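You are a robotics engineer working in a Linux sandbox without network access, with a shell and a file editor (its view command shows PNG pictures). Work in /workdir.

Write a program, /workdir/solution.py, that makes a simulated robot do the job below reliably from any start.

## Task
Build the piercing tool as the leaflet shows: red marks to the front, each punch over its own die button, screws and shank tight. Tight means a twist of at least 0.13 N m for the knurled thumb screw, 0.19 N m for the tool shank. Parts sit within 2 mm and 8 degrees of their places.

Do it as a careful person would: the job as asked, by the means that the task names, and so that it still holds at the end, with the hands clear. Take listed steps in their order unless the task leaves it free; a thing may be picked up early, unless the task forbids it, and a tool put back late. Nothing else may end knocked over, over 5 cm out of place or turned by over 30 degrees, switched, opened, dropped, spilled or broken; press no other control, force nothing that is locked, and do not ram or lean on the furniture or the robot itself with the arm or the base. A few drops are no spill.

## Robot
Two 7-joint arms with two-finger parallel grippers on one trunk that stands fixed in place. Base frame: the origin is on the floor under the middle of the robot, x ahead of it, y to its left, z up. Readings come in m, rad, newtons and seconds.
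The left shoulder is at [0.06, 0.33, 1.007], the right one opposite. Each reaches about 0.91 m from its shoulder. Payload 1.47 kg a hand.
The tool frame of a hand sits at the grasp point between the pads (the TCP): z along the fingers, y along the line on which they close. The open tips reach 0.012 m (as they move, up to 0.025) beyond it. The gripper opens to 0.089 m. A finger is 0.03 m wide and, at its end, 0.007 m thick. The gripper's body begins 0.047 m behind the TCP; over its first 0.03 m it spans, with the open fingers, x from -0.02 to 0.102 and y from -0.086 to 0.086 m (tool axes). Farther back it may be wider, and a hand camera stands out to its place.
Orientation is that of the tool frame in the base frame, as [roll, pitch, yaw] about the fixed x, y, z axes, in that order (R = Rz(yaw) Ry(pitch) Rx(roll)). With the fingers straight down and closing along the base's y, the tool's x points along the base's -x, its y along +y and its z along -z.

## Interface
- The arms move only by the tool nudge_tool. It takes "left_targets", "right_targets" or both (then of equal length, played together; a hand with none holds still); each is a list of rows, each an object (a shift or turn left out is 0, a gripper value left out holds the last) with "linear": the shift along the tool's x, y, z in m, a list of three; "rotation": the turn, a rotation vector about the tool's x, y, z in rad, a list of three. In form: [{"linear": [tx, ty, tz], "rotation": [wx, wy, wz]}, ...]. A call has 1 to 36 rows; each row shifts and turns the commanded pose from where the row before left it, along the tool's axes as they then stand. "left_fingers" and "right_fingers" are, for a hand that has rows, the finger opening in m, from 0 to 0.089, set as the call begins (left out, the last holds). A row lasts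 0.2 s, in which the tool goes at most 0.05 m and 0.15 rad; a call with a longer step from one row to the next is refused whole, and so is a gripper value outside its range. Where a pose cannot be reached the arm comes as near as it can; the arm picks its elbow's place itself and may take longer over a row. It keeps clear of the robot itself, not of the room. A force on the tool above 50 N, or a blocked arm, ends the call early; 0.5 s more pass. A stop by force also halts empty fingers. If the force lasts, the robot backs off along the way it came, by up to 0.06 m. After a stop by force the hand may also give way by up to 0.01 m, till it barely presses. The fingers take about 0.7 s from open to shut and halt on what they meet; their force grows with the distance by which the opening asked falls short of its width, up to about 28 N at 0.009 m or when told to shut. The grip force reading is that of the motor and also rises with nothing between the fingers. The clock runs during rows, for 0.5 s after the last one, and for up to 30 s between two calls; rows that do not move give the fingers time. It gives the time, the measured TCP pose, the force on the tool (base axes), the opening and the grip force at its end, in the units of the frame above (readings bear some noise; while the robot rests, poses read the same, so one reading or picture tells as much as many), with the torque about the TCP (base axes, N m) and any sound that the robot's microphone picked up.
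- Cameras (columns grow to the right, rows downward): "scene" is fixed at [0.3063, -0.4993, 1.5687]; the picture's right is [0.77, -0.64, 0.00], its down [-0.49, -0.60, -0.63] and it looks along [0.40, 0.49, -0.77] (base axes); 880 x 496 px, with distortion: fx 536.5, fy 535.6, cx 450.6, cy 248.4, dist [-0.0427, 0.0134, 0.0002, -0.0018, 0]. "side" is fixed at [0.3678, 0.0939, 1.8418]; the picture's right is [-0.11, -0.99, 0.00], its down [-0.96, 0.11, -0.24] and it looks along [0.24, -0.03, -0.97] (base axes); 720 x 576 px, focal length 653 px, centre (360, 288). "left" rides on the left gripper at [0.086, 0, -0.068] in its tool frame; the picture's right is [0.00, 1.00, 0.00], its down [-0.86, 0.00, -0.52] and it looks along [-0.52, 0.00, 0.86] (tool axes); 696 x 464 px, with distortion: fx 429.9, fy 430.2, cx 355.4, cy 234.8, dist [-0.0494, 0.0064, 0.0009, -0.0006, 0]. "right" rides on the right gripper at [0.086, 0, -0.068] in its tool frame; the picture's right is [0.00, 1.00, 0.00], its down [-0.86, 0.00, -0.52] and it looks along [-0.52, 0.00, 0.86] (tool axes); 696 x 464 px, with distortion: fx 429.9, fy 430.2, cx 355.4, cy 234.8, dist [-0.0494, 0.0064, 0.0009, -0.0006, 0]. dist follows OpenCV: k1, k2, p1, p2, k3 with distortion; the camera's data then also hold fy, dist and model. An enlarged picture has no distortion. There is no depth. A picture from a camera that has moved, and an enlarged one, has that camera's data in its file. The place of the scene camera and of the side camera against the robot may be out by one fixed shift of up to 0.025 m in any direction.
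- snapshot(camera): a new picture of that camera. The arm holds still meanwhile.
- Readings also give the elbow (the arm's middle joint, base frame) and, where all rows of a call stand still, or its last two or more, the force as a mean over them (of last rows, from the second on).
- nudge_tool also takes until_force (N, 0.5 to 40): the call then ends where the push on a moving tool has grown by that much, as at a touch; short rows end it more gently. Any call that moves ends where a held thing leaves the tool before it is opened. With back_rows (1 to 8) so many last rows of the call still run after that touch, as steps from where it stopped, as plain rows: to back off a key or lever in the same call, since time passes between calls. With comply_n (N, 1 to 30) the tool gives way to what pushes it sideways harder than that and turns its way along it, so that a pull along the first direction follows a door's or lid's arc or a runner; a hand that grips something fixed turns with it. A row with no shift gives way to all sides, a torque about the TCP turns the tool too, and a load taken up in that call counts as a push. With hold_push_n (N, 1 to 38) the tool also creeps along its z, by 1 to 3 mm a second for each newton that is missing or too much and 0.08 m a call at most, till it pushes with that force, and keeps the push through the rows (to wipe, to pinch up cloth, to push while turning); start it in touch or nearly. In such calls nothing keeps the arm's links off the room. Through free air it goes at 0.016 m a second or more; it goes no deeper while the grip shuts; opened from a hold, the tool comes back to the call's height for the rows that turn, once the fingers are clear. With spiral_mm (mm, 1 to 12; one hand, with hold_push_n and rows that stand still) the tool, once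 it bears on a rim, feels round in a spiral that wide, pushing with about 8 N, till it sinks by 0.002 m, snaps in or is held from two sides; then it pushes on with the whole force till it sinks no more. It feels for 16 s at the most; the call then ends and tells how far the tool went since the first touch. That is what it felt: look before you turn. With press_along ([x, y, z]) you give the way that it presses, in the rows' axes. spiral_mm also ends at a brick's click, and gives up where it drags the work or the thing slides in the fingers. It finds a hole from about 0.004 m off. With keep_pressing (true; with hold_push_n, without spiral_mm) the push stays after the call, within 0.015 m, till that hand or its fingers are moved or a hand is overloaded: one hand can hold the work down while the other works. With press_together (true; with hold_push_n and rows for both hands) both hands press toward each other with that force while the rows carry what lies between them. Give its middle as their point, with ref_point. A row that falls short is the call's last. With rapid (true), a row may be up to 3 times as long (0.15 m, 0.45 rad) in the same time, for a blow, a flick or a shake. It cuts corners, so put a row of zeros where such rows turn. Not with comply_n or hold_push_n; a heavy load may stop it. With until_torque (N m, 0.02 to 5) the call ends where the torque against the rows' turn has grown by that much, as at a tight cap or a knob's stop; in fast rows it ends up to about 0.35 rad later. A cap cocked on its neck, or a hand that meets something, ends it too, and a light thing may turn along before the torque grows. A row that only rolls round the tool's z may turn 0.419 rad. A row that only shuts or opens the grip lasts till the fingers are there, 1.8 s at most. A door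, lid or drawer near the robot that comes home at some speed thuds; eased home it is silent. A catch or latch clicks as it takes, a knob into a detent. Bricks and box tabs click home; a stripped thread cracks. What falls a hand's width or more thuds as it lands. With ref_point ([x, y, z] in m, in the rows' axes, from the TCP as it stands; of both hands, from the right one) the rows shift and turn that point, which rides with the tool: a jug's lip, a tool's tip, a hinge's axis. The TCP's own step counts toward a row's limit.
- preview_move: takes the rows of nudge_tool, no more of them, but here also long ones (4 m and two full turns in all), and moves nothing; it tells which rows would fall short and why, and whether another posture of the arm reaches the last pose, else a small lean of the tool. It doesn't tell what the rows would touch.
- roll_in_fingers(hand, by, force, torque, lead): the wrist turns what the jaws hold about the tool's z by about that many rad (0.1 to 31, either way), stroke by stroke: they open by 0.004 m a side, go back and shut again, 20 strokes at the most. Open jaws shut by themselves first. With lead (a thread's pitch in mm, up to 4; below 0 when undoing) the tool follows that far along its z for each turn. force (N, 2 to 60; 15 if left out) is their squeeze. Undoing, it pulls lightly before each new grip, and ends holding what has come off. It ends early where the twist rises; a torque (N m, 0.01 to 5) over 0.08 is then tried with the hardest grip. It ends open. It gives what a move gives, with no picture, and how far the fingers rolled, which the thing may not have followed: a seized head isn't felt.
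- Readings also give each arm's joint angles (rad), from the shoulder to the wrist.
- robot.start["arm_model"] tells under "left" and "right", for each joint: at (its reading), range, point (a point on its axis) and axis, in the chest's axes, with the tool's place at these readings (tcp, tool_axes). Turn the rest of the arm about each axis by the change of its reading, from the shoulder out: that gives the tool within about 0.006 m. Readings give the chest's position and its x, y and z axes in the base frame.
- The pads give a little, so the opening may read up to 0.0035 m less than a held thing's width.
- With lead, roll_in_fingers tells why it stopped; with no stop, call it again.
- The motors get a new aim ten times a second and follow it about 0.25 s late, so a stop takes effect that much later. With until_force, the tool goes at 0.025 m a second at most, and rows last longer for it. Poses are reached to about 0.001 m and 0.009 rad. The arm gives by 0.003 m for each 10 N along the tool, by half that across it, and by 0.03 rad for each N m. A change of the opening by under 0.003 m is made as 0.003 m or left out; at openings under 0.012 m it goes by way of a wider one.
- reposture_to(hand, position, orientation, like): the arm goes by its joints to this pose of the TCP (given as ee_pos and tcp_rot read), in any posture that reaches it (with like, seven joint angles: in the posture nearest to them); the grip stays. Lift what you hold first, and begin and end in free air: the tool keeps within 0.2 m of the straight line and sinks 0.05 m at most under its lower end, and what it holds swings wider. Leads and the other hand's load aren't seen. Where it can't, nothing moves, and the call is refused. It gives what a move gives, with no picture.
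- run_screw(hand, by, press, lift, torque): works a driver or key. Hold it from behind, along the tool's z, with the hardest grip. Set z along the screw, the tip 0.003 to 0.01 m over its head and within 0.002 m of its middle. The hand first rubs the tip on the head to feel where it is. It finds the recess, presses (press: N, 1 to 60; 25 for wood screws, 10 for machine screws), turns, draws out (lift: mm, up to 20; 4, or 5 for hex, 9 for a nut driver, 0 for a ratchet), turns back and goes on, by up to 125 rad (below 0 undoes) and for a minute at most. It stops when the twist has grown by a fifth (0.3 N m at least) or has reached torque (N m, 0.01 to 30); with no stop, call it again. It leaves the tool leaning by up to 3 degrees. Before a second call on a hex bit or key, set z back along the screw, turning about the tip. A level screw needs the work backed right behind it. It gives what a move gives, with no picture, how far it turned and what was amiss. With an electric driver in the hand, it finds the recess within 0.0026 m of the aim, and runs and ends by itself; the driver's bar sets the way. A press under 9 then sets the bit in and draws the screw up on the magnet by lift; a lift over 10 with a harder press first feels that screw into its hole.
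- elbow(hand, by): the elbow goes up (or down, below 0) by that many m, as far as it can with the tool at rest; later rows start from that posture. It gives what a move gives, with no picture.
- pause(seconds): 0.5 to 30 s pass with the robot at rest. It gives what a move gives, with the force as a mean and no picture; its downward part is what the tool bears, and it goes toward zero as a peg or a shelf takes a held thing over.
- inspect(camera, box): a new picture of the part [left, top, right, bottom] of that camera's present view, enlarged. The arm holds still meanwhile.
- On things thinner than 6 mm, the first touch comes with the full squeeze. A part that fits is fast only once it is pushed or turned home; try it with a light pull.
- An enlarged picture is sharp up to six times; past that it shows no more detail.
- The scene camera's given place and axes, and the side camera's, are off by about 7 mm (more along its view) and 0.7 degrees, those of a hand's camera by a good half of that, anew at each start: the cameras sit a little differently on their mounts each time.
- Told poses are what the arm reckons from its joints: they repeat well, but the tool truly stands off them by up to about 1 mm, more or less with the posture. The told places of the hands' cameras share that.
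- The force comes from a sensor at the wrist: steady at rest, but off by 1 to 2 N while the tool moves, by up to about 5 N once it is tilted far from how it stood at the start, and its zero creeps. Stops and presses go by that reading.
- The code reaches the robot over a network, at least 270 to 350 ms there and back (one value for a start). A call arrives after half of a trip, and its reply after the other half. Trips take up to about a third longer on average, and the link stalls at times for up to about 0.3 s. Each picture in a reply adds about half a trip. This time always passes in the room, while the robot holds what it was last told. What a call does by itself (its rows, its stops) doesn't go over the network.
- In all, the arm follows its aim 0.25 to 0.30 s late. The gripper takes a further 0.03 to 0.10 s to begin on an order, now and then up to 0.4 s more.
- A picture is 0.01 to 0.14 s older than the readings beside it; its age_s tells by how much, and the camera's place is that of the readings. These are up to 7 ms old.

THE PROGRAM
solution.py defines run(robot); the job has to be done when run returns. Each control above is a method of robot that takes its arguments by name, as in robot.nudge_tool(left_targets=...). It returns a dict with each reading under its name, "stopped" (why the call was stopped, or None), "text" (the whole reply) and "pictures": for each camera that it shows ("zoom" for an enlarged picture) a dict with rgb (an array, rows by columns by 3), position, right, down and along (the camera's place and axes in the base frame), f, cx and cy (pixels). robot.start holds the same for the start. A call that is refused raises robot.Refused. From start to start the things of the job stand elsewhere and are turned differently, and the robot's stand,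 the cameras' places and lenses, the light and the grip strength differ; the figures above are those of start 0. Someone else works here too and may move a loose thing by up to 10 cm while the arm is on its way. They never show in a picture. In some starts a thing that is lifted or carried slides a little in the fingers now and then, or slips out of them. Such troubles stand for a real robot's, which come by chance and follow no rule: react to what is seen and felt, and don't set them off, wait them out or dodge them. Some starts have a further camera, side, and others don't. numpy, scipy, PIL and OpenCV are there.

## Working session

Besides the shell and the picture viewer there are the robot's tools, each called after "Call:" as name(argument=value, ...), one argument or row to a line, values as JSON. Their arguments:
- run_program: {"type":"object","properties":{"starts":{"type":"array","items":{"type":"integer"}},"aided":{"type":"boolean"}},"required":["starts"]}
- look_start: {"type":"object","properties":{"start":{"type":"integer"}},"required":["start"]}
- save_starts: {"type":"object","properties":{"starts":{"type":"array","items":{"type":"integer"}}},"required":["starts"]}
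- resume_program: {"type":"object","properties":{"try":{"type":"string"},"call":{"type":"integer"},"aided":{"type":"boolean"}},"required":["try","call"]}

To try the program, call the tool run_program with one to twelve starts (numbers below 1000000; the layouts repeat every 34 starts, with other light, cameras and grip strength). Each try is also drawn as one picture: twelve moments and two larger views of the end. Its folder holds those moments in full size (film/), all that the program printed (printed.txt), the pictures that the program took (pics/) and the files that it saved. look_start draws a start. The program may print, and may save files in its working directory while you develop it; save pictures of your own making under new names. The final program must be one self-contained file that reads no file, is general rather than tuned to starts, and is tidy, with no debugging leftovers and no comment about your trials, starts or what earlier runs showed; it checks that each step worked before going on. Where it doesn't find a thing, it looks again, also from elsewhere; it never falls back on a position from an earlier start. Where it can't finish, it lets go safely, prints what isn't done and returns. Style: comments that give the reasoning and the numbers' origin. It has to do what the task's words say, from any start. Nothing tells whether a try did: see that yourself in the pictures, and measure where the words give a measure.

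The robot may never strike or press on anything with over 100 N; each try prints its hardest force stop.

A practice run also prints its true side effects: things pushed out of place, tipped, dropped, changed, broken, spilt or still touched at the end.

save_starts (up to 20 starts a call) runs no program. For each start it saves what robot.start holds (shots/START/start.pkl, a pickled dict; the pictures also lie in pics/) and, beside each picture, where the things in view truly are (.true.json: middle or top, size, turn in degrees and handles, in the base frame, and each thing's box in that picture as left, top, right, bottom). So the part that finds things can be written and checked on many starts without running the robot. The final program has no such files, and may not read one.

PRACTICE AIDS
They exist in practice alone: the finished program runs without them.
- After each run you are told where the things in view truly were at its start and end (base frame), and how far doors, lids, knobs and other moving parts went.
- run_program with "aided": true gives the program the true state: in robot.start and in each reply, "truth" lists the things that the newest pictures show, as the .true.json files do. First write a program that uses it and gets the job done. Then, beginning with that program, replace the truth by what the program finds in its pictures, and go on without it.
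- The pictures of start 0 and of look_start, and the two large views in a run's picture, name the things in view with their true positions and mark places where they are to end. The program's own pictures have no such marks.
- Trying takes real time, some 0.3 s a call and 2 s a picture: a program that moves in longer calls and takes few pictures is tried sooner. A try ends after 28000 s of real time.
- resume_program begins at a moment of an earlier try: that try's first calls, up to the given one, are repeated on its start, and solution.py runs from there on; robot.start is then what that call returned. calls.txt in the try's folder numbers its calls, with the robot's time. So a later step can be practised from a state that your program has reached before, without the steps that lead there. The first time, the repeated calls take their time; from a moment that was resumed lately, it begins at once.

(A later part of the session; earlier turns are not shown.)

View /workdir/v/a.png

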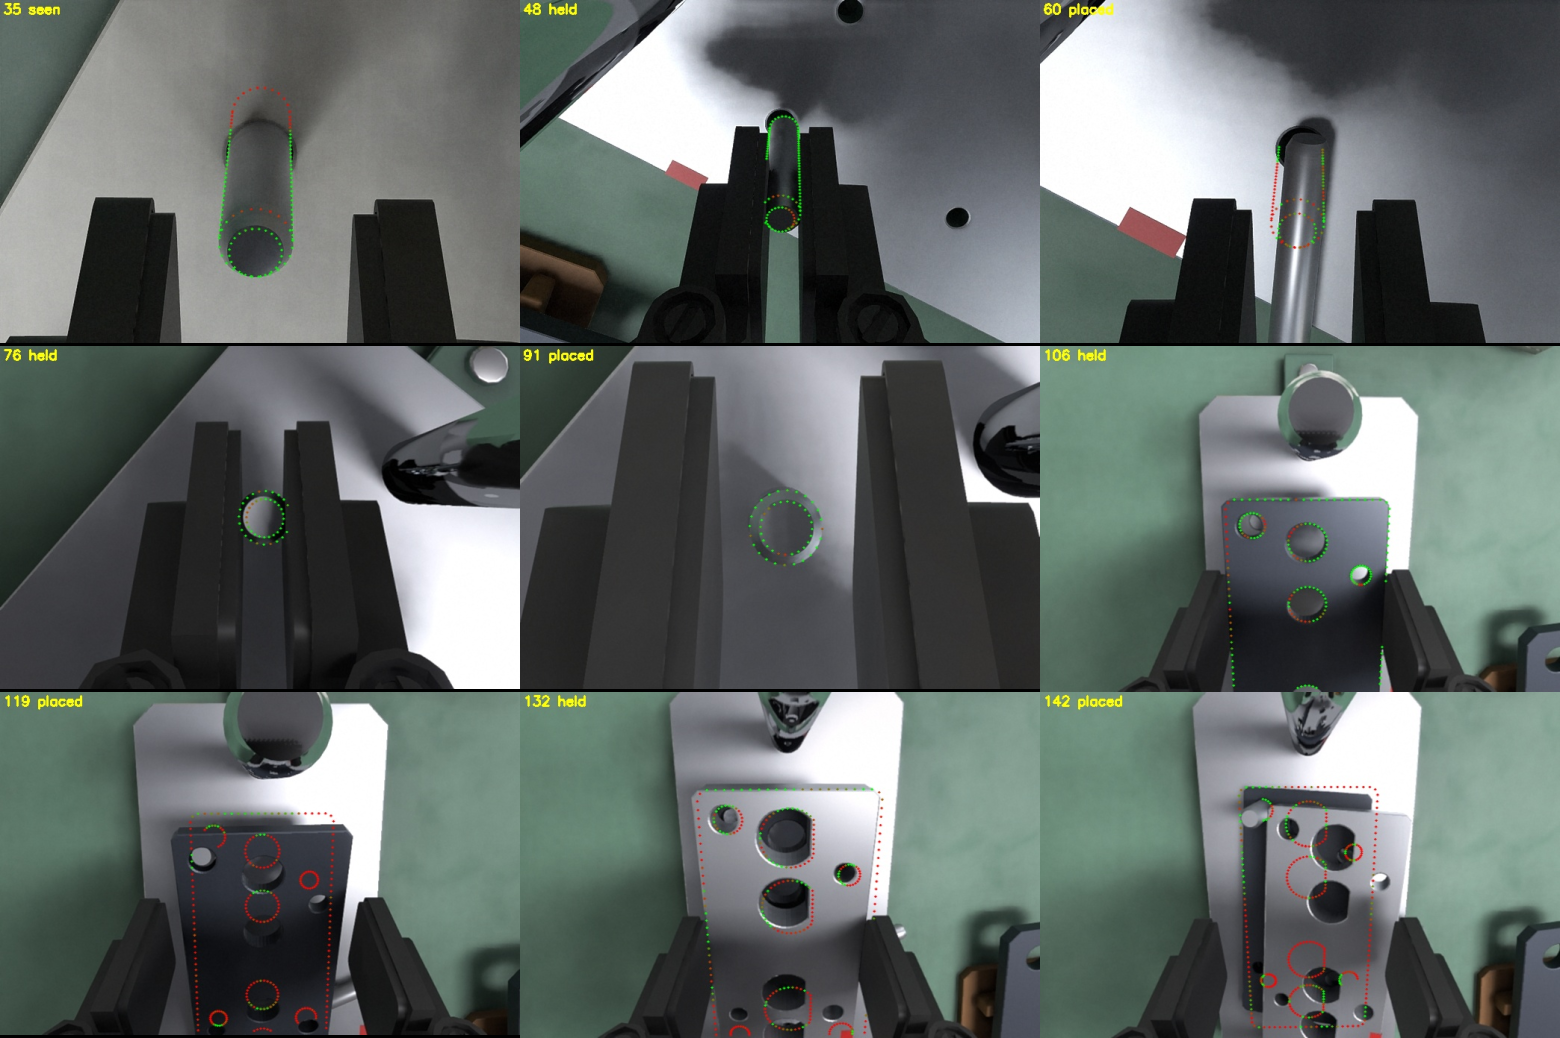

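```bash
cd /workdir; ls; ls src dev runs; wc -l src/*.py; cat src/a_geometry.py src/b_parts.py
```

```text
dev
pics
runs
shots
solution.py
src
start0
v
dev:
build.sh
common.py
e1.py
e2.py
e3.py
e4.py
e5.py
h.py
k1.py
kin0.py
lib0.py
m1.py
m10.py
m2.py
m3.py
m4.py
m5.py
m6.py
m7.py
m8.py
m9.py
mont.py
state.sh

runs:
002_start0
003_start0
004_start2
005_start0
006_start0
007_start0
008_start0
009_start0
010_start2
011_start2
012_start2

src:
a_geometry.py
b_parts.py
c_vision.py
d_arm.py
e_grips.py
f_scene.py
g_job.py
  207 src/a_geometry.py
  191 src/b_parts.py
  243 src/c_vision.py
  233 src/d_arm.py
  164 src/e_grips.py
   89 src/f_scene.py
  159 src/g_job.py
 1286 total
from collections import namedtuple
from copy import copy
from itertools import product

import cv2
import numpy as np
from scipy import fft, ndimage
from scipy.optimize import least_squares
from scipy.spatial.transform import Rotation

MM = 0.001
DEG = np.pi / 180
EX, EY, EZ = np.eye(3)


class Trouble(Exception):
    """A step did not work out as planned."""


# ---------------------------------------------------------------- geometry
# A pose is a 4 x 4 matrix; stacks of poses have leading axes.

def turn(vector):
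    return Rotation.from_rotvec(vector).as_matrix()


def turn_vector(matrix):
    return Rotation.from_matrix(matrix).as_rotvec()


def pose(place=(0, 0, 0), axes=np.eye(3)):
    place, axes = np.asarray(place, float), np.asarray(axes, float)
    result = np.zeros(np.broadcast_shapes(place.shape[:-1], axes.shape[:-2]) + (4, 4))
    result[..., :3, :3], result[..., :3, 3], result[..., 3, 3] = axes, place, 1
    return result


def at_mm(x=0, y=0, z=0, yaw=0):
    return pose(np.array([x, y, z]) * MM, turn(EZ * yaw))


def inverse(frame):
    axes = np.swapaxes(frame[..., :3, :3], -1, -2)
    return pose(-(axes @ frame[..., :3, 3:])[..., 0], axes)


def carry(frame, points):
    """Points given in a frame, in the coordinates that the frame is given in."""
    return np.asarray(points) @ frame[:3, :3].T + frame[:3, 3]


def shifted(frame, shift):
    result = frame.copy()
    result[..., :3, 3] += shift
    return result


def turned_about(frame, point, vector):
    axes = turn(vector)
    return pose(point - axes @ point, axes) @ frame


def unit(vectors):
    return vectors / (np.linalg.norm(vectors, axis=-1, keepdims=True) + 1e-12)


def wrap(angle, period=2 * np.pi):
    return (angle + period / 2) % period - period / 2


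def yaw_of(frame):
    return np.arctan2(frame[..., 1, 0], frame[..., 0, 0])


def tilt_of(frame):
    return np.arccos(np.clip(frame[..., 2, 2], -1, 1))


def changed(frame, change):
    """A pose shifted along and turned about its own axes by six numbers."""
    return frame @ pose(change[:3], turn(change[3:]))


def difference(one, other):
    """The six numbers that change one pose into the other."""
    step = inverse(one) @ other
    return np.r_[step[:3, 3], turn_vector(step[:3, :3])]


def spread_in(frame, doubt):
    """Doubts along and about the axes that a frame is given in, as a covariance in its own."""
    back = inverse(frame)
    axes = back[:3, :3]
    adjoint = np.block([[axes, np.cross(back[:3, 3], axes.T).T], [np.zeros((3, 3)), axes]])
    return adjoint @ np.diag(np.square(doubt)) @ adjoint.T


def apart(one, other):
    """Distance and angle between two poses."""
    return np.linalg.norm(difference(one, other).reshape(2, 3), axis=1)


def leaning(azimuth, lean):
    """Tool axes with the fingers down, leaning toward azimuth, the camera on that side."""
    azimuth, lean = np.broadcast_arrays(azimuth, lean)
    out = np.stack([np.cos(azimuth), np.sin(azimuth), 0 * azimuth], -1)
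    cos, sin = np.cos(lean)[..., None], np.sin(lean)[..., None]
    x, z = cos * out + sin * EZ, sin * out - cos * EZ
    return np.stack([x, np.cross(z, x), z], -1)


class Solid:
    """A box, or a cylinder about its z, for clearances and lines of sight."""

    def __init__(self, frame, half, round_=False):
        self.frame, self.half, self.round = frame, np.asarray(half, float), round_

    def moved(self, frame):
        return Solid(frame @ self.frame, self.half, self.round)

    def distance(self, points):
        local = np.abs((points - self.frame[:3, 3]) @ self.frame[:3, :3])
        if self.round:
            local = np.stack([np.hypot(local[..., 0], local[..., 1]), local[..., 2]], -1)
        over = local - (self.half[1:] if self.round else self.half)
        return np.linalg.norm(np.maximum(over, 0), axis=-1) + np.minimum(over.max(-1), 0)

    def cut(self, starts, rays, grow=0.0):
        """At what share of their length rays enter and leave the solid, grown by that much."""
        start = (starts - self.frame[:3, 3]) @ self.frame[:3, :3]
        ray = rays @ self.frame[:3, :3] + 1e-9
        half = self.half + grow
        one, other = (-half - start) / ray, (half - start) / ray
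        enter, leave = np.minimum(one, other).max(-1), np.maximum(one, other).min(-1)
        if self.round:
            start, ray = start[..., :2], ray[..., :2]
            square = (ray ** 2).sum(-1)
            middle = -(ray * start).sum(-1) / square
            spread = middle ** 2 - ((start ** 2).sum(-1) - half[0] ** 2) / square
            spread = np.where(spread > 0, np.sqrt(np.abs(spread)), -np.inf)
            enter, leave = np.maximum(enter, middle - spread), np.minimum(leave, middle + spread)
        return enter, leave

    def hides(self, eye, points, grow):
        enter, leave = self.cut(eye, points - eye, grow)
        return np.maximum(enter, 0) < np.minimum(leave, 1)

    def surface(self, spacing):
        """Points all over the solid's surface."""
        least = 3 if self.round else 2
        lines = [np.linspace(-h, h, max(least, int(np.ceil(2 * h / spacing)) + 1)) for h in self.half]
        grid = np.stack(np.meshgrid(*lines, indexing='ij'), -1).reshape(-1, 3)
        grid = grid[(np.abs(grid) > self.half - 1e-9).any(1)]
        if self.round:
            flat = grid[:, :2]
            flat *= (np.abs(flat).max(1) / (np.linalg.norm(flat, axis=1) + 1e-12))[:, None]
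        return carry(self.frame, grid)


def box(x, y, z):
    """A box between pairs of limits in mm."""
    limits = np.array([x, y, z], float) * MM
    return Solid(pose(limits.mean(1)), np.abs(limits[:, 1] - limits[:, 0]) / 2)


def post(diameter, z, x=0, y=0):
    """An upright cylinder; measures in mm."""
    half = np.array([diameter, diameter, z[1] - z[0]]) * MM / 2
    return Solid(at_mm(x, y, (z[0] + z[1]) / 2), half, True)


class Relief:
    """The height of all that stands on the table, on a grid of 1 mm.

    What lies above the relief can be reached, and left again, straight from above.
    """
    CORNER, SIZE = np.array([0.25, -0.75]), np.array([900, 1500])

    def __init__(self, solids, floor):
        heights = np.full(self.SIZE, floor, np.float32)
        for solid in solids:
            middle = solid.frame[:2, 3] - self.CORNER
            extent = np.abs(solid.frame[:2, :3]) @ solid.half
            low, high = np.clip(np.array([middle - extent, middle + extent]) / MM + [[0], [2]],
                                0, self.SIZE).astype(int)
            cells = np.moveaxis(np.mgrid[low[0]:high[0], low[1]:high[1]], 0, -1)
            enter, leave = solid.cut(np.insert(cells * MM + self.CORNER, 2, 0, -1), EZ)
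            patch = heights[low[0]:high[0], low[1]:high[1]]
            np.maximum(patch, np.where(enter < leave, leave, floor), out=patch)
        self.widened = {0: heights}

    def rise(self, frames, points, clearance):
        """How far each frame must rise for its points to clear all within so many mm sideways."""
        if clearance not in self.widened:
            # A square and a diamond together widen by a regular octagon.
            square = round(0.41 * clearance)
            heights = cv2.dilate(self.widened[0], np.ones((2 * square + 1,) * 2))
            self.widened[clearance] = cv2.dilate(
                heights, cv2.getStructuringElement(cv2.MORPH_CROSS, (3, 3)), iterations=clearance - square)
        grid = (shifted(frames, -np.r_[self.CORNER, 0]).reshape(-1, 4, 4)[:, :3] / MM).astype(np.float32)
        points = np.insert(points, 3, 1, 1).T.astype(np.float32)
        result = np.zeros(len(grid))
        for first in range(0, len(grid), 100):
            x, y, z = np.swapaxes(grid[first:first + 100] @ points, 0, 1)
            under = cv2.remap(self.widened[clearance], y, x, cv2.INTER_NEAREST, borderMode=cv2.BORDER_REPLICATE)
            result[first:first + 100] = (under - z * MM).max(1)
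        return result.reshape(frames.shape[:-2])


# ---------------------------------------------------------------- the parts
# Measures are in mm, taken from enlarged pictures of the parts. In the frame of
# a part x runs to the right and y to the rear as the leaflet shows it; the
# origin is the middle of its underside (of the top face for the base and the tray).

def circle(diameter, x=0, y=0):
    angles = np.linspace(0, 2 * np.pi, 48, endpoint=False)
    return np.stack([np.cos(angles), np.sin(angles)], 1) * diameter / 2 + [x, y]


def chamfered(length, width, chamfer, x=0):
    a, b, c = length / 2, width / 2, chamfer
    half = np.array([[a, c - b], [a, b - c], [a - c, b], [c - a, b]])
    return np.vstack([half, -half]) + [x, 0]


def flatted(diameter, flat, x=0):
    """A circle with a flat at its front, as the die buttons and their seats have."""
    points = circle(diameter, x)
    points[:, 1] = np.maximum(points[:, 1], -flat)
    return points


def profile(kind, play, x=0):
    """The cutting profile of a punch, widened all round by play."""
    corners, radius = {'round': ([[0, 0]], 5), 'oblong': ([[0, 3], [0, -3]], 3),
                       'square': ([[4, 4], [-4, 4], [-4, -4], [4, -4]], 0.5),
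                       'triangular': ([[0, 4.3], [-4.2, -3.2], [4.2, -3.2]], 0.8)}[kind]
    points = (np.array(corners)[:, None] + circle(2 * (radius + play))).reshape(-1, 2)
    return cv2.convexHull(points.astype(np.float32))[:, 0] + np.array([x, 0.0])


RED, WARM, GREY = range(3)


class Shape:
    """What a thing looks like and the room that it takes.

    loops: (outline, height) of edges seen from above. walls: (outline, low, high) of
    upright walls, which show their two sides and the near half of their lower edge.
    mark: the middle of the red mark. hue: the colour of the face within the first loop.
    """

    def __init__(self, solids, loops, walls=(), mark=None, hue=GREY):
        self.solids, self.walls, self.hue = solids, walls, hue
        self.mark = None if mark is None else (mark + np.outer([-3, 0, 3], EX)) * MM
        points, tangents, index = [], [], []
        for number, (corners, z) in enumerate(list(loops) + [wall[:2] for wall in walls]):
            closed = np.vstack([corners, corners[:1]])
            run = np.r_[0, np.cumsum(np.linalg.norm(np.diff(closed, axis=0), axis=1))]
            # Long outlines are sampled more thinly, so that the holes keep their say.
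            count = int(np.clip(run[-1] / 1.5, 24, 130))
            where = (np.arange(count) + 0.5) * run[-1] / count
            on = [np.stack([np.interp(where + ahead, run, closed[:, 0]),
                            np.interp(where + ahead, run, closed[:, 1]), 0 * where + z], 1)
                  for ahead in (0, -0.3, 0.3)]
            points.append(on[0] * MM)
            tangents.append(unit(on[2] - on[1]))
            index.append(np.full(count, number))
        self.points, self.tangents, self.loop = map(np.concatenate, (points, tangents, index))
        self.under = self.loop >= len(loops)
        rim = self.loop == 0
        self.face = self.points[rim] + 3 * MM * np.cross(EZ, self.tangents[rim])
        self.hull = np.vstack([solid.surface(np.inf) for solid in solids])
        self.middle = (self.hull.min(0) + self.hull.max(0)) / 2

    def edges(self, eye):
        """Points, directions and loop numbers of the edges that are turned to the eye."""
        facing = (np.cross(self.tangents, EZ) * (eye - self.points)).sum(1) > 0
        keep = ~self.under | facing | (eye[2] < self.points[:, 2])
        points, tangents, loops = [self.points[keep]], [self.tangents[keep]], [self.loop[keep]]
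        for number, (corners, low, high) in enumerate(self.walls):
            sight = (corners - eye[:2] / MM) @ [1, 1j]
            angles = np.angle(sight / sight.mean())
            if np.ptp(angles) < 2:
                heights = np.arange(low + 0.7, high, 1.4)
                for corner in corners[[angles.argmin(), angles.argmax()]]:
                    points.append((np.r_[corner, 0] + heights[:, None] * EZ) * MM)
                    tangents.append(np.tile(EZ, (len(heights), 1)))
                    loops.append(np.full(len(heights), -1 - number))
        return np.vstack(points), np.vstack(tangents), np.concatenate(loops)


STATIONS = {'round': -43, 'square': -20, 'oblong': 20, 'triangular': 43}
DOWEL_HOLES = [(-31, -19), (49, 19)]
SCREW_HOLES = [(-31, 19), (31, -19)]
PILLARS = [-78, 78]
PILLAR_HEIGHT = 98
BASE_HEIGHT = 22
TRAY_HEIGHT = 24


def plate(length, width, height, chamfer, holes, marked=True, solids=(), loops=(), hue=GREY):
    faces = [(outline, height) for outline in [chamfered(length, width, chamfer)] + holes]
    body = box((-length / 2, length / 2), (-width / 2, width / 2), (0, height))
    return Shape([body, *solids], faces + list(loops),
                 mark=(-47, 2.5 - width / 2, height) if marked else None, hue=hue)


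def fixing_holes(dowel=8.7, screw=7):
    return [circle(dowel, *at) for at in DOWEL_HOLES] + [circle(screw, *at) for at in SCREW_HOLES]


def stand(length, width, rail_x, rail_length):
    """A board with two rails, on which plates wait."""
    rails = [box((x - 4, x + 4), (-rail_length / 2, rail_length / 2), (6, 18)) for x in (-rail_x, rail_x)]
    return Shape([box((-length / 2, length / 2), (-width / 2, width / 2), (0, 6))] + rails,
                 [(chamfered(length, width, 4), 6)]
                 + [(chamfered(8, rail_length, 0.1, x), 18) for x in (-rail_x, rail_x)], hue=WARM)


BASE = Shape(
    [box((-100, 100), (-50, 50), (-BASE_HEIGHT, 0)), box((-122, 122), (-12, 12), (-BASE_HEIGHT, -6))]
    + [post(14, (0, PILLAR_HEIGHT), x) for x in PILLARS],
    [(outline, 0) for outline in [chamfered(200, 100, 8)] + fixing_holes(8.2, 6.7)], mark=(-47, -47.5, 0))
PACKING = plate(116, 56, 6, 2, fixing_holes(8.8, 7.1) + [circle(13.5, x) for x in STATIONS.values()])
DIE = plate(116, 56, 13, 2, fixing_holes() + [flatted(18.7, 7.3, x) for x in STATIONS.values()])
STRIPPER = plate(116, 56, 12, 2, fixing_holes() + [profile(k, 0.75, x) for k, x in STATIONS.items()],
                 hue=WARM)
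HOLDER = plate(190, 46, 12, 6,
               [circle(14.5, x) for x in PILLARS] + [profile(k, 0.3, x) for k, x in STATIONS.items()],
               solids=[post(10, (12, 34))], loops=[(circle(9), 34)])
BACKING = plate(190, 36, 8, 6, [circle(15.3, x) for x in PILLARS] + [circle(11.4)], marked=False)
RACK = stand(116, 336, 39, 326)
STAND = stand(120, 60, 41, 46)

DOWEL = Shape([post(8, (0, 44.5)), post(5.6, (44.5, 47))], [(circle(5.6), 47), (circle(8), 44.5)],
              [(circle(8), 2.5, 44.5)])
SCREW = Shape([post(19.3, (34, 50)), post(6, (0, 34))], [(circle(19.3), 50)],
              [(circle(19.3), 34, 50), (circle(6), 0.5, 34)])
SPRING = Shape([post(25.6, (0, 56))], [(circle(25.6), 53.5), (circle(16), 53.5)], [(circle(25.6), 2.5, 53.5)])
SHANK = Shape([post(25, (0, 39)), post(21, (39, 42))], [(circle(21), 42), (circle(25), 39)],
              [(circle(25), 0, 39)])
BUTTONS = {kind: Shape([post(14, (0, 13)), post(17.4, (0, 13), y=0.3)],
                       [(flatted(17.8, 6.9), 13), (profile(kind, 0.5), 13)], [(flatted(18, 7), 0, 13)])
           for kind in STATIONS}
PUNCHES = {kind: Shape([post(16, (45, 51)), post(14, (51, 52)), post(6, (0, 45))],
                       [(circle(14), 52), (circle(16), 51)],
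                       [(circle(16), 45, 51), (profile(kind, 0), 1, 45)])
           for kind in STATIONS}

# Where the small parts wait on the tray; the long ones stand 18 mm deep in holes.
COLUMNS = [-75, -25, 25, 75]
TRAY_PLACES = {
    **{f'{kind} die button': (x, -110, 0) for kind, x in zip(STATIONS, COLUMNS)},
    **{f'{kind} punch': (x, -50.5, -18) for kind, x in zip(STATIONS, COLUMNS)},
    'left dowel pin': (-75, 5, -18), 'right dowel pin': (-25, 5, -18),
    'left thumb screw': (25, 5, -18), 'right thumb screw': (75, 5, -18),
    'left die spring': (-75, 65, 0), 'right die spring': (-17, 65, 0), 'tool shank': (40, 65, 0)}
TRAY = Shape([box((-100, 100), (-140, 140), (-TRAY_HEIGHT, 0))], [(chamfered(200, 280, 4), 0)])
# The leaflet is known by its foot; it leans back by 29 degrees.
LEAFLET = Shape([box((-225, 225), (-3, 100), (0, 310)).moved(pose(axes=turn(-29 * DEG * EX)))],
                [(np.array([[-213, 0], [213, 0]]), 0)])
LEAFLET.face = np.linspace([-0.213, 0.008, 0], [0.213, 0.008, 0], 40)


# ---------------------------------------------------------------- the hand
OPEN = 0.089


def tip_reach(gap):
    """How far the fingertips are beyond the TCP: they swing on links of 55 mm."""
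    return (np.sqrt(55 ** 2 - (gap / MM / 2 - 9) ** 2) - 30) * MM


def finger_solids(gap):
    """The fingers and their links in the tool's frame, as the other hand's camera shows them."""
    inner, tip = gap / MM / 2, tip_reach(gap) / MM
    elbow = 59 + 0.38 * (gap / MM - 18) - inner
    pieces = [(15.2, (-0.2, 3), (-42, 0.3)), (16.3, (2, 7), (-42, -1)), (10, (7, 14), (-42, -4)), (9, (14, 20), (-45, -22)),
              (15, (2, 18), (-65, -37)), (8, (14, 32), (-68, -42)), (8, (30, elbow), (-90, -56))]
    return [box((-x, x), side * np.add(y, inner), np.add(z, tip)) for x, y, z in pieces for side in (-1, 1)]


# The two edges of each open pad that the hand camera sees against the room, in a
# frame between the pads with y toward the tips.
PADS = Shape([box((-15, 15), (-19, 19), (z, 1.06 * z)) for z in (-44.45, 44.45)],
             [(np.array(edge), z) for z in (-44.45, 44.45) for edge in ([[-15, 2], [-15, 16]], [[-12, 19], [12, 19]])])
PADS_ON_TOOL = pose(EZ * (tip_reach(OPEN) - 19 * MM), turn(EX * np.pi / 2))
# The gripper's body, its plug, the camera and the wrist.
HAND_BODY = [box((-23, 31), (-53, 53), (-75, -44)), box((-38, 38), (-53, 53), (-150, -75)),
             box((-50, -30), (-15, 15), (-118, -81)), box((68, 103), (-15, 15), (-110, -48)),
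             post(100, (-290, -150))]
BODY_POINTS = np.vstack([solid.surface(22 * MM if solid.round else 11 * MM) for solid in HAND_BODY])


def hand_points(*gaps):
    """Points all over the hand, closer together than the thinnest obstacle, with the fingers at each gap."""
    return np.vstack([BODY_POINTS] + [solid.surface(7 * MM) for gap in gaps for solid in finger_solids(gap)])
```

```bash
cd /workdir; cat src/c_vision.py
```

```text
# ---------------------------------------------------------------- vision
# How far a first guess may be off, along (m) and about (rad) the thing's own axes.
FREE = (0.03, 0.03, 0.03, 0.5, 0.5, 0.5)
LEVEL = (0.03, 0.03, 0.03, 1e-4, 1e-4, 0.5)
# Widths of the search for edges (mm), round by round, from a rough and from a good guess.
SEARCH = (3, 3, 2, 2, 1.4, 1, 0.7, 0.5, 0.35, 0.3, 0.3)
REFINE = (1, 0.7, 0.5, 0.35, 0.25, 0.2, 0.2)


class View:
    """One picture with the camera that took it."""

    def __init__(self, picture, tool, mount, gap):
        self.tool, self.mount, self.gap = tool, mount, gap
        self.fingers = [solid.moved(tool) for solid in finger_solids(gap)]
        self.focal = np.array([picture['f'], picture.get('fy', picture['f'])])
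        self.centre = np.array([picture['cx'], picture['cy']]) - 0.5
        self.lens = picture.get('dist', [0] * 5)
        self.rgb = picture['rgb'].astype(np.float32)
        # Edges are judged on a log scale, so that shade and exposure matter little;
        # the offset keeps the grain of dark areas down.
        self.tone = np.log(cv2.GaussianBlur(self.rgb, (0, 0), 0.8) + 25)

    @property
    def camera(self):
        return self.tool @ self.mount

    def project(self, points):
        local = carry(inverse(self.camera), points)
        x, y = np.moveaxis(local[..., :2] / np.maximum(local[..., 2:], 1e-3), -1, 0)
        k1, k2, p1, p2, k3 = self.lens
        r2 = np.minimum(x * x + y * y, 2)
        scale = 1 + r2 * (k1 + r2 * (k2 + r2 * k3))
        bent = np.stack([x * scale + 2 * p1 * x * y + p2 * (r2 + 2 * x * x),
                         y * scale + 2 * p2 * x * y + p1 * (r2 + 2 * y * y)], -1)
        return bent * self.focal + self.centre

    def sees(self, points, hidden_by=()):
        """Which points lie in the picture with nothing known in front of them."""
        pixels, eye = self.project(points), self.camera[:3, 3]
        seen = ((pixels > 3) & (pixels < np.array(self.rgb.shape[1::-1]) - 4)).all(-1)
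        for solid in hidden_by:
            seen &= ~solid.hides(eye, points, -0.2 * MM)
        return seen

    def colours(self, points):
        return sample(self.rgb, self.project(points)[None])[0]


def sample(image, pixels):
    pixels = pixels.astype(np.float32)
    return cv2.remap(image, pixels[..., 0], pixels[..., 1], cv2.INTER_LINEAR,
                     borderMode=cv2.BORDER_REPLICATE)


def measure_edges(view, shape, frame, blur, hidden_by=()):
    """Look to either side of each visible edge point for the picture's edge.

    Returns the points, the directions across the line of sight in which they were
    searched, the distances to the edges found (m), how plain these are (0 to 1) and
    the loops that the points belong to.
    """
    eye = view.camera[:3, 3]
    points, tangents, loops = shape.edges(carry(inverse(frame), eye))
    points, tangents = carry(frame, points), tangents @ frame[:3, :3].T
    seen = view.sees(points, [s.moved(frame) for s in shape.solids] + list(hidden_by))
    points, tangents = points[seen], tangents[seen]
    across = unit(np.cross(tangents, points - eye))
    if not len(points):
        return points, across, np.zeros(0), np.zeros(0), loops[seen]
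    pixel = np.median(np.linalg.norm(points - eye, axis=1)) / view.focal[0]
    blur = max(blur, pixel)
    step = max(0.7 * pixel, blur / 6)
    offsets = np.arange(-np.ceil(3 * blur / step), np.ceil(3 * blur / step) + 1) * step
    borders = np.r_[offsets - step / 2, offsets[-1] + step / 2]
    lines = points[:, None] + borders[:, None] * across[:, None]
    tones = sum(sample(view.tone, view.project(lines + along * tangents[:, None]))
                for along in np.array([-1, 0, 1]) * max(1.5 * pixel, 0.3 * MM)) / 3
    # Change of tone over about the width of a sharp edge.
    change = np.linalg.norm(np.diff(tones, axis=1), axis=2) * max(1, 2.5 * pixel / step)
    # Peaks count, and a faint edge nearly as much as a strong one beside it.
    crest = (change / (ndimage.maximum_filter1d(change, 5, axis=1) + 1e-9)) ** 4
    plain = crest * change ** 2 / (change ** 2 + 0.15 ** 2)
    votes = plain * np.exp(-0.5 * (offsets / blur) ** 2)
    found = (votes ** 2 @ offsets) / ((votes ** 2).sum(1) + 1e-12)
    return points, across, found, votes.max(1), loops[seen]


# support: the share of the edges that were found. spread: the covariance of the pose in its own axes.
Fit = namedtuple('Fit', 'frame support spread')


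def fit(views, shape, frame, blurs, doubt=FREE, hidden_by=()):
    """Move a shape till its edges lie on those of the pictures.

    blurs: the widths of the search (mm), round by round. doubt: how far off the first
    guess may be along and about its own axes, or the covariance of that.
    """
    spread = np.diag(np.square(doubt)) if np.ndim(doubt) == 1 else doubt
    result, prior, state = Fit(frame, 0.0, spread), np.linalg.inv(spread), np.zeros(6)
    for blur in np.asarray(blurs) * MM:
        measured = [measure_edges(view, shape, frame, blur, view.fingers + list(hidden_by)) for view in views]
        points, across, found, plain, _ = map(np.concatenate, zip(*measured))
        if len(found) < 12:
            break
        rows = np.hstack([across @ frame[:3, :3], np.cross(points - frame[:3, 3], across) @ frame[:3, :3]])
        change = np.zeros(6)
        for _ in range(4):
            # Neighbouring points share their errors, so each counts as if it were 2 blurs off.
            weight = plain / (1 + ((found - rows @ change) / (0.5 * blur)) ** 2) / (2 * blur) ** 2
            spread = np.linalg.inv((rows.T * weight) @ rows + prior)
            change = spread @ ((rows.T * weight) @ found - prior @ state)
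        state += change
        frame = changed(frame, change)
        result = Fit(frame, plain.mean(), spread)
    return result


def calibrate(views, base):
    """Find where the camera of these views sits on its tool, in place, and return the base's pose.

    Each view shows the level base from another side, and the open pads at their known
    place. Told poses are off by up to 1 mm and bevels blur the base's size, hence its
    distance, so every sighting is allowed that much for itself.
    """
    mount, sightings = views[0].mount, []
    for view in views:
        bare = copy(view)
        bare.fingers = []
        for shape, guess in ((BASE, base), (PADS, view.tool @ PADS_ON_TOOL)):
            found = fit([view if shape is BASE else bare], shape, guess, SEARCH, (0.01,) * 3 + (0.02,) * 3)
            sight = np.r_[carry(inverse(found.frame), view.camera[:3, 3]), 0, 0, 0] * 0.008
            slack = np.diag(np.square([0.5 * MM] * 3 + [DEG, DEG, 0.1 * DEG if shape is BASE else DEG]))
            if found.support > 0.3:
                weigh = np.linalg.cholesky(np.linalg.inv(found.spread + slack + np.outer(sight, sight))).T
                sightings.append((view.tool, inverse(view.camera) @ found.frame, shape is BASE, weigh))

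    def poses(state):
        return changed(mount, state[:6]), changed(base, np.insert(state[6:], 3, [0, 0]))

    def misses(state):
        camera, place = poses(state)
        return np.concatenate([state[:6] / np.repeat([5 * MM, DEG], 3)] + [
            weigh @ difference(tool @ camera @ seen, place if is_base else tool @ PADS_ON_TOOL)
            for tool, seen, is_base, weigh in sightings])
    mount[:], base = poses(least_squares(misses, np.zeros(10), loss='soft_l1', x_scale=MM).x)
    return base


def likeness(views, shape, frame, hidden_by=(), blur=0.6 * MM):
    """How well the pictures bear out a shape at a pose, from 0 to 1.

    Every loop counts alike, since the plates differ only in some of their holes. The
    face must have its colour, and a marked plate must show red at its mark.
    """
    edges, tints = [], {shape.hue: [], RED: []}
    for view in views:
        screens = view.fingers + list(hidden_by)
        edges.append(measure_edges(view, shape, frame, blur, screens)[3:])
        for hue, points in ((shape.hue, shape.face), (RED, shape.mark)):
            if hue is not None and points is not None:
                points = carry(frame, points)
                tints[hue] += list(hues(view.colours(points))[view.sees(points, screens), hue])
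    plain, loops = map(np.concatenate, zip(*edges))
    if len(plain) < 0.3 * (~shape.under).sum():
        return 0.0
    numbers, counts = np.unique(loops, return_counts=True)
    score = np.average([plain[loops == number].mean() for number in numbers], weights=np.minimum(counts, 16))
    return score * np.prod([min(1, 0.5 + np.mean(tint)) for tint in tints.values() if tint])


def hues(rgb):
    """How RED, how WARM (brass, brown board) and how GREY colours are; the green table is none of them."""
    red, green, blue = np.moveaxis(np.log(rgb + 10), -1, 0)
    warm = np.clip((red - blue - 0.3) / 0.2, 0, 1)
    return np.stack([np.clip((red - green - 1.2 * np.abs(green - blue) - 0.2) / 0.3, 0, 1), warm,
                     np.clip((0.18 - green + (red + blue) / 2) / 0.1, 0, 1) * (1 - warm)], -1)


class Plan:
    """Pictures redrawn as one map of the level plane at some height, each spot from its steepest view."""
    CELL = 2 * MM

    def __init__(self, views, height, low=(0.42, -0.56), high=(1.08, 0.64)):
        counts = 2 * np.rint(np.subtract(high, low) / self.CELL).astype(int)
        x, y = np.meshgrid(*[start + np.arange(count) * self.CELL / 2 for start, count in zip(low, counts)])
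        fine = np.stack([x, y, 0 * x + height], -1)
        self.points = (fine[::2, ::2] + fine[1::2, 1::2]) / 2
        self.layers = np.zeros(self.points.shape[:2] + (5,), np.float32)
        self.rgb = np.zeros(self.points.shape, np.float32)
        steepest = np.zeros(self.points.shape[:2])
        for view in views:
            # Edges are taken at twice the map's grain, with their direction as a doubled angle.
            pixels = view.project(fine)
            tone = sample(view.tone, pixels)
            slope = cv2.Sobel(tone, -1, 1, 0) / 4 + 1j * cv2.Sobel(tone, -1, 0, 1) / 4
            edge = (slope ** 2).sum(2)
            edge = edge / (np.abs(edge) + 0.15 ** 2)
            layers = cv2.resize(np.dstack([edge.real, edge.imag, sample(view.rgb, pixels)]).astype(np.float32),
                                None, fx=0.5, fy=0.5, interpolation=cv2.INTER_AREA)
            steep = unit(view.camera[:3, 3] - self.points)[..., 2]
            better = steep > steepest
            better[better] = view.sees(self.points[better])
            better[better] = view.sees(self.points[better], view.fingers)
            steepest[better], self.rgb[better] = steep[better], layers[better, 2:]
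            self.layers[better] = np.hstack([layers[better, :2], hues(layers[better, 2:])])
        self.seen = steepest > 0
        self.layers[..., 2 + RED] = cv2.dilate(self.layers[..., 2 + RED], np.ones((3, 3)))
        self.layers = cv2.GaussianBlur(self.layers, (0, 0), 0.7)

    def matches(self, shape, yaws, count=5):
        """The likeliest level poses of a shape whose first loop lies in this plane."""
        points, tangents = shape.points[~shape.under], shape.tangents[~shape.under]
        half = int(np.linalg.norm(points[:, :2], axis=1).max() / self.CELL) + 3
        size = [fft.next_fast_len(length + 2 * half, True) for length in self.seen.shape]
        spectrum = fft.rfft2(np.moveaxis(self.layers, 2, 0), size)
        found = []
        for yaw in yaws:
            spin = np.exp(1j * yaw)
            edge = -(tangents[:, :2] @ [1, 1j] * spin) ** 2
            marks = [(0, points, edge.real), (1, points, edge.imag), (2 + shape.hue, shape.face, 0.3)]
            scores = 0
            for layer, where, weight in marks + [(2 + RED, shape.mark, 0.15)] * (shape.mark is not None):
                cells = -where[:, :2] @ [1, 1j] * spin / self.CELL
                pattern = np.zeros(size, np.float32)
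                np.add.at(pattern, (np.rint(cells.imag).astype(int), np.rint(cells.real).astype(int)),
                          weight / len(where))
                scores = scores + spectrum[layer] * fft.rfft2(pattern)
            scores = fft.irfft2(scores, size)[:self.seen.shape[0], :self.seen.shape[1]].copy()
            for _ in range(3):
                _, score, _, cell = cv2.minMaxLoc(scores)
                cv2.circle(scores, cell, 8, -1, -1)
                found.append((score, self.points[cell[1], cell[0]], yaw))
        best = []
        for _, place, yaw in sorted(found, key=lambda match: -match[0]):
            frame = pose(place - points[0, 2] * EZ, turn(yaw * EZ))
            if all(np.any(apart(frame, other) > (10 * MM, 20 * DEG)) for other in best):
                best.append(frame)
            if len(best) == count:
                break
        return best
```

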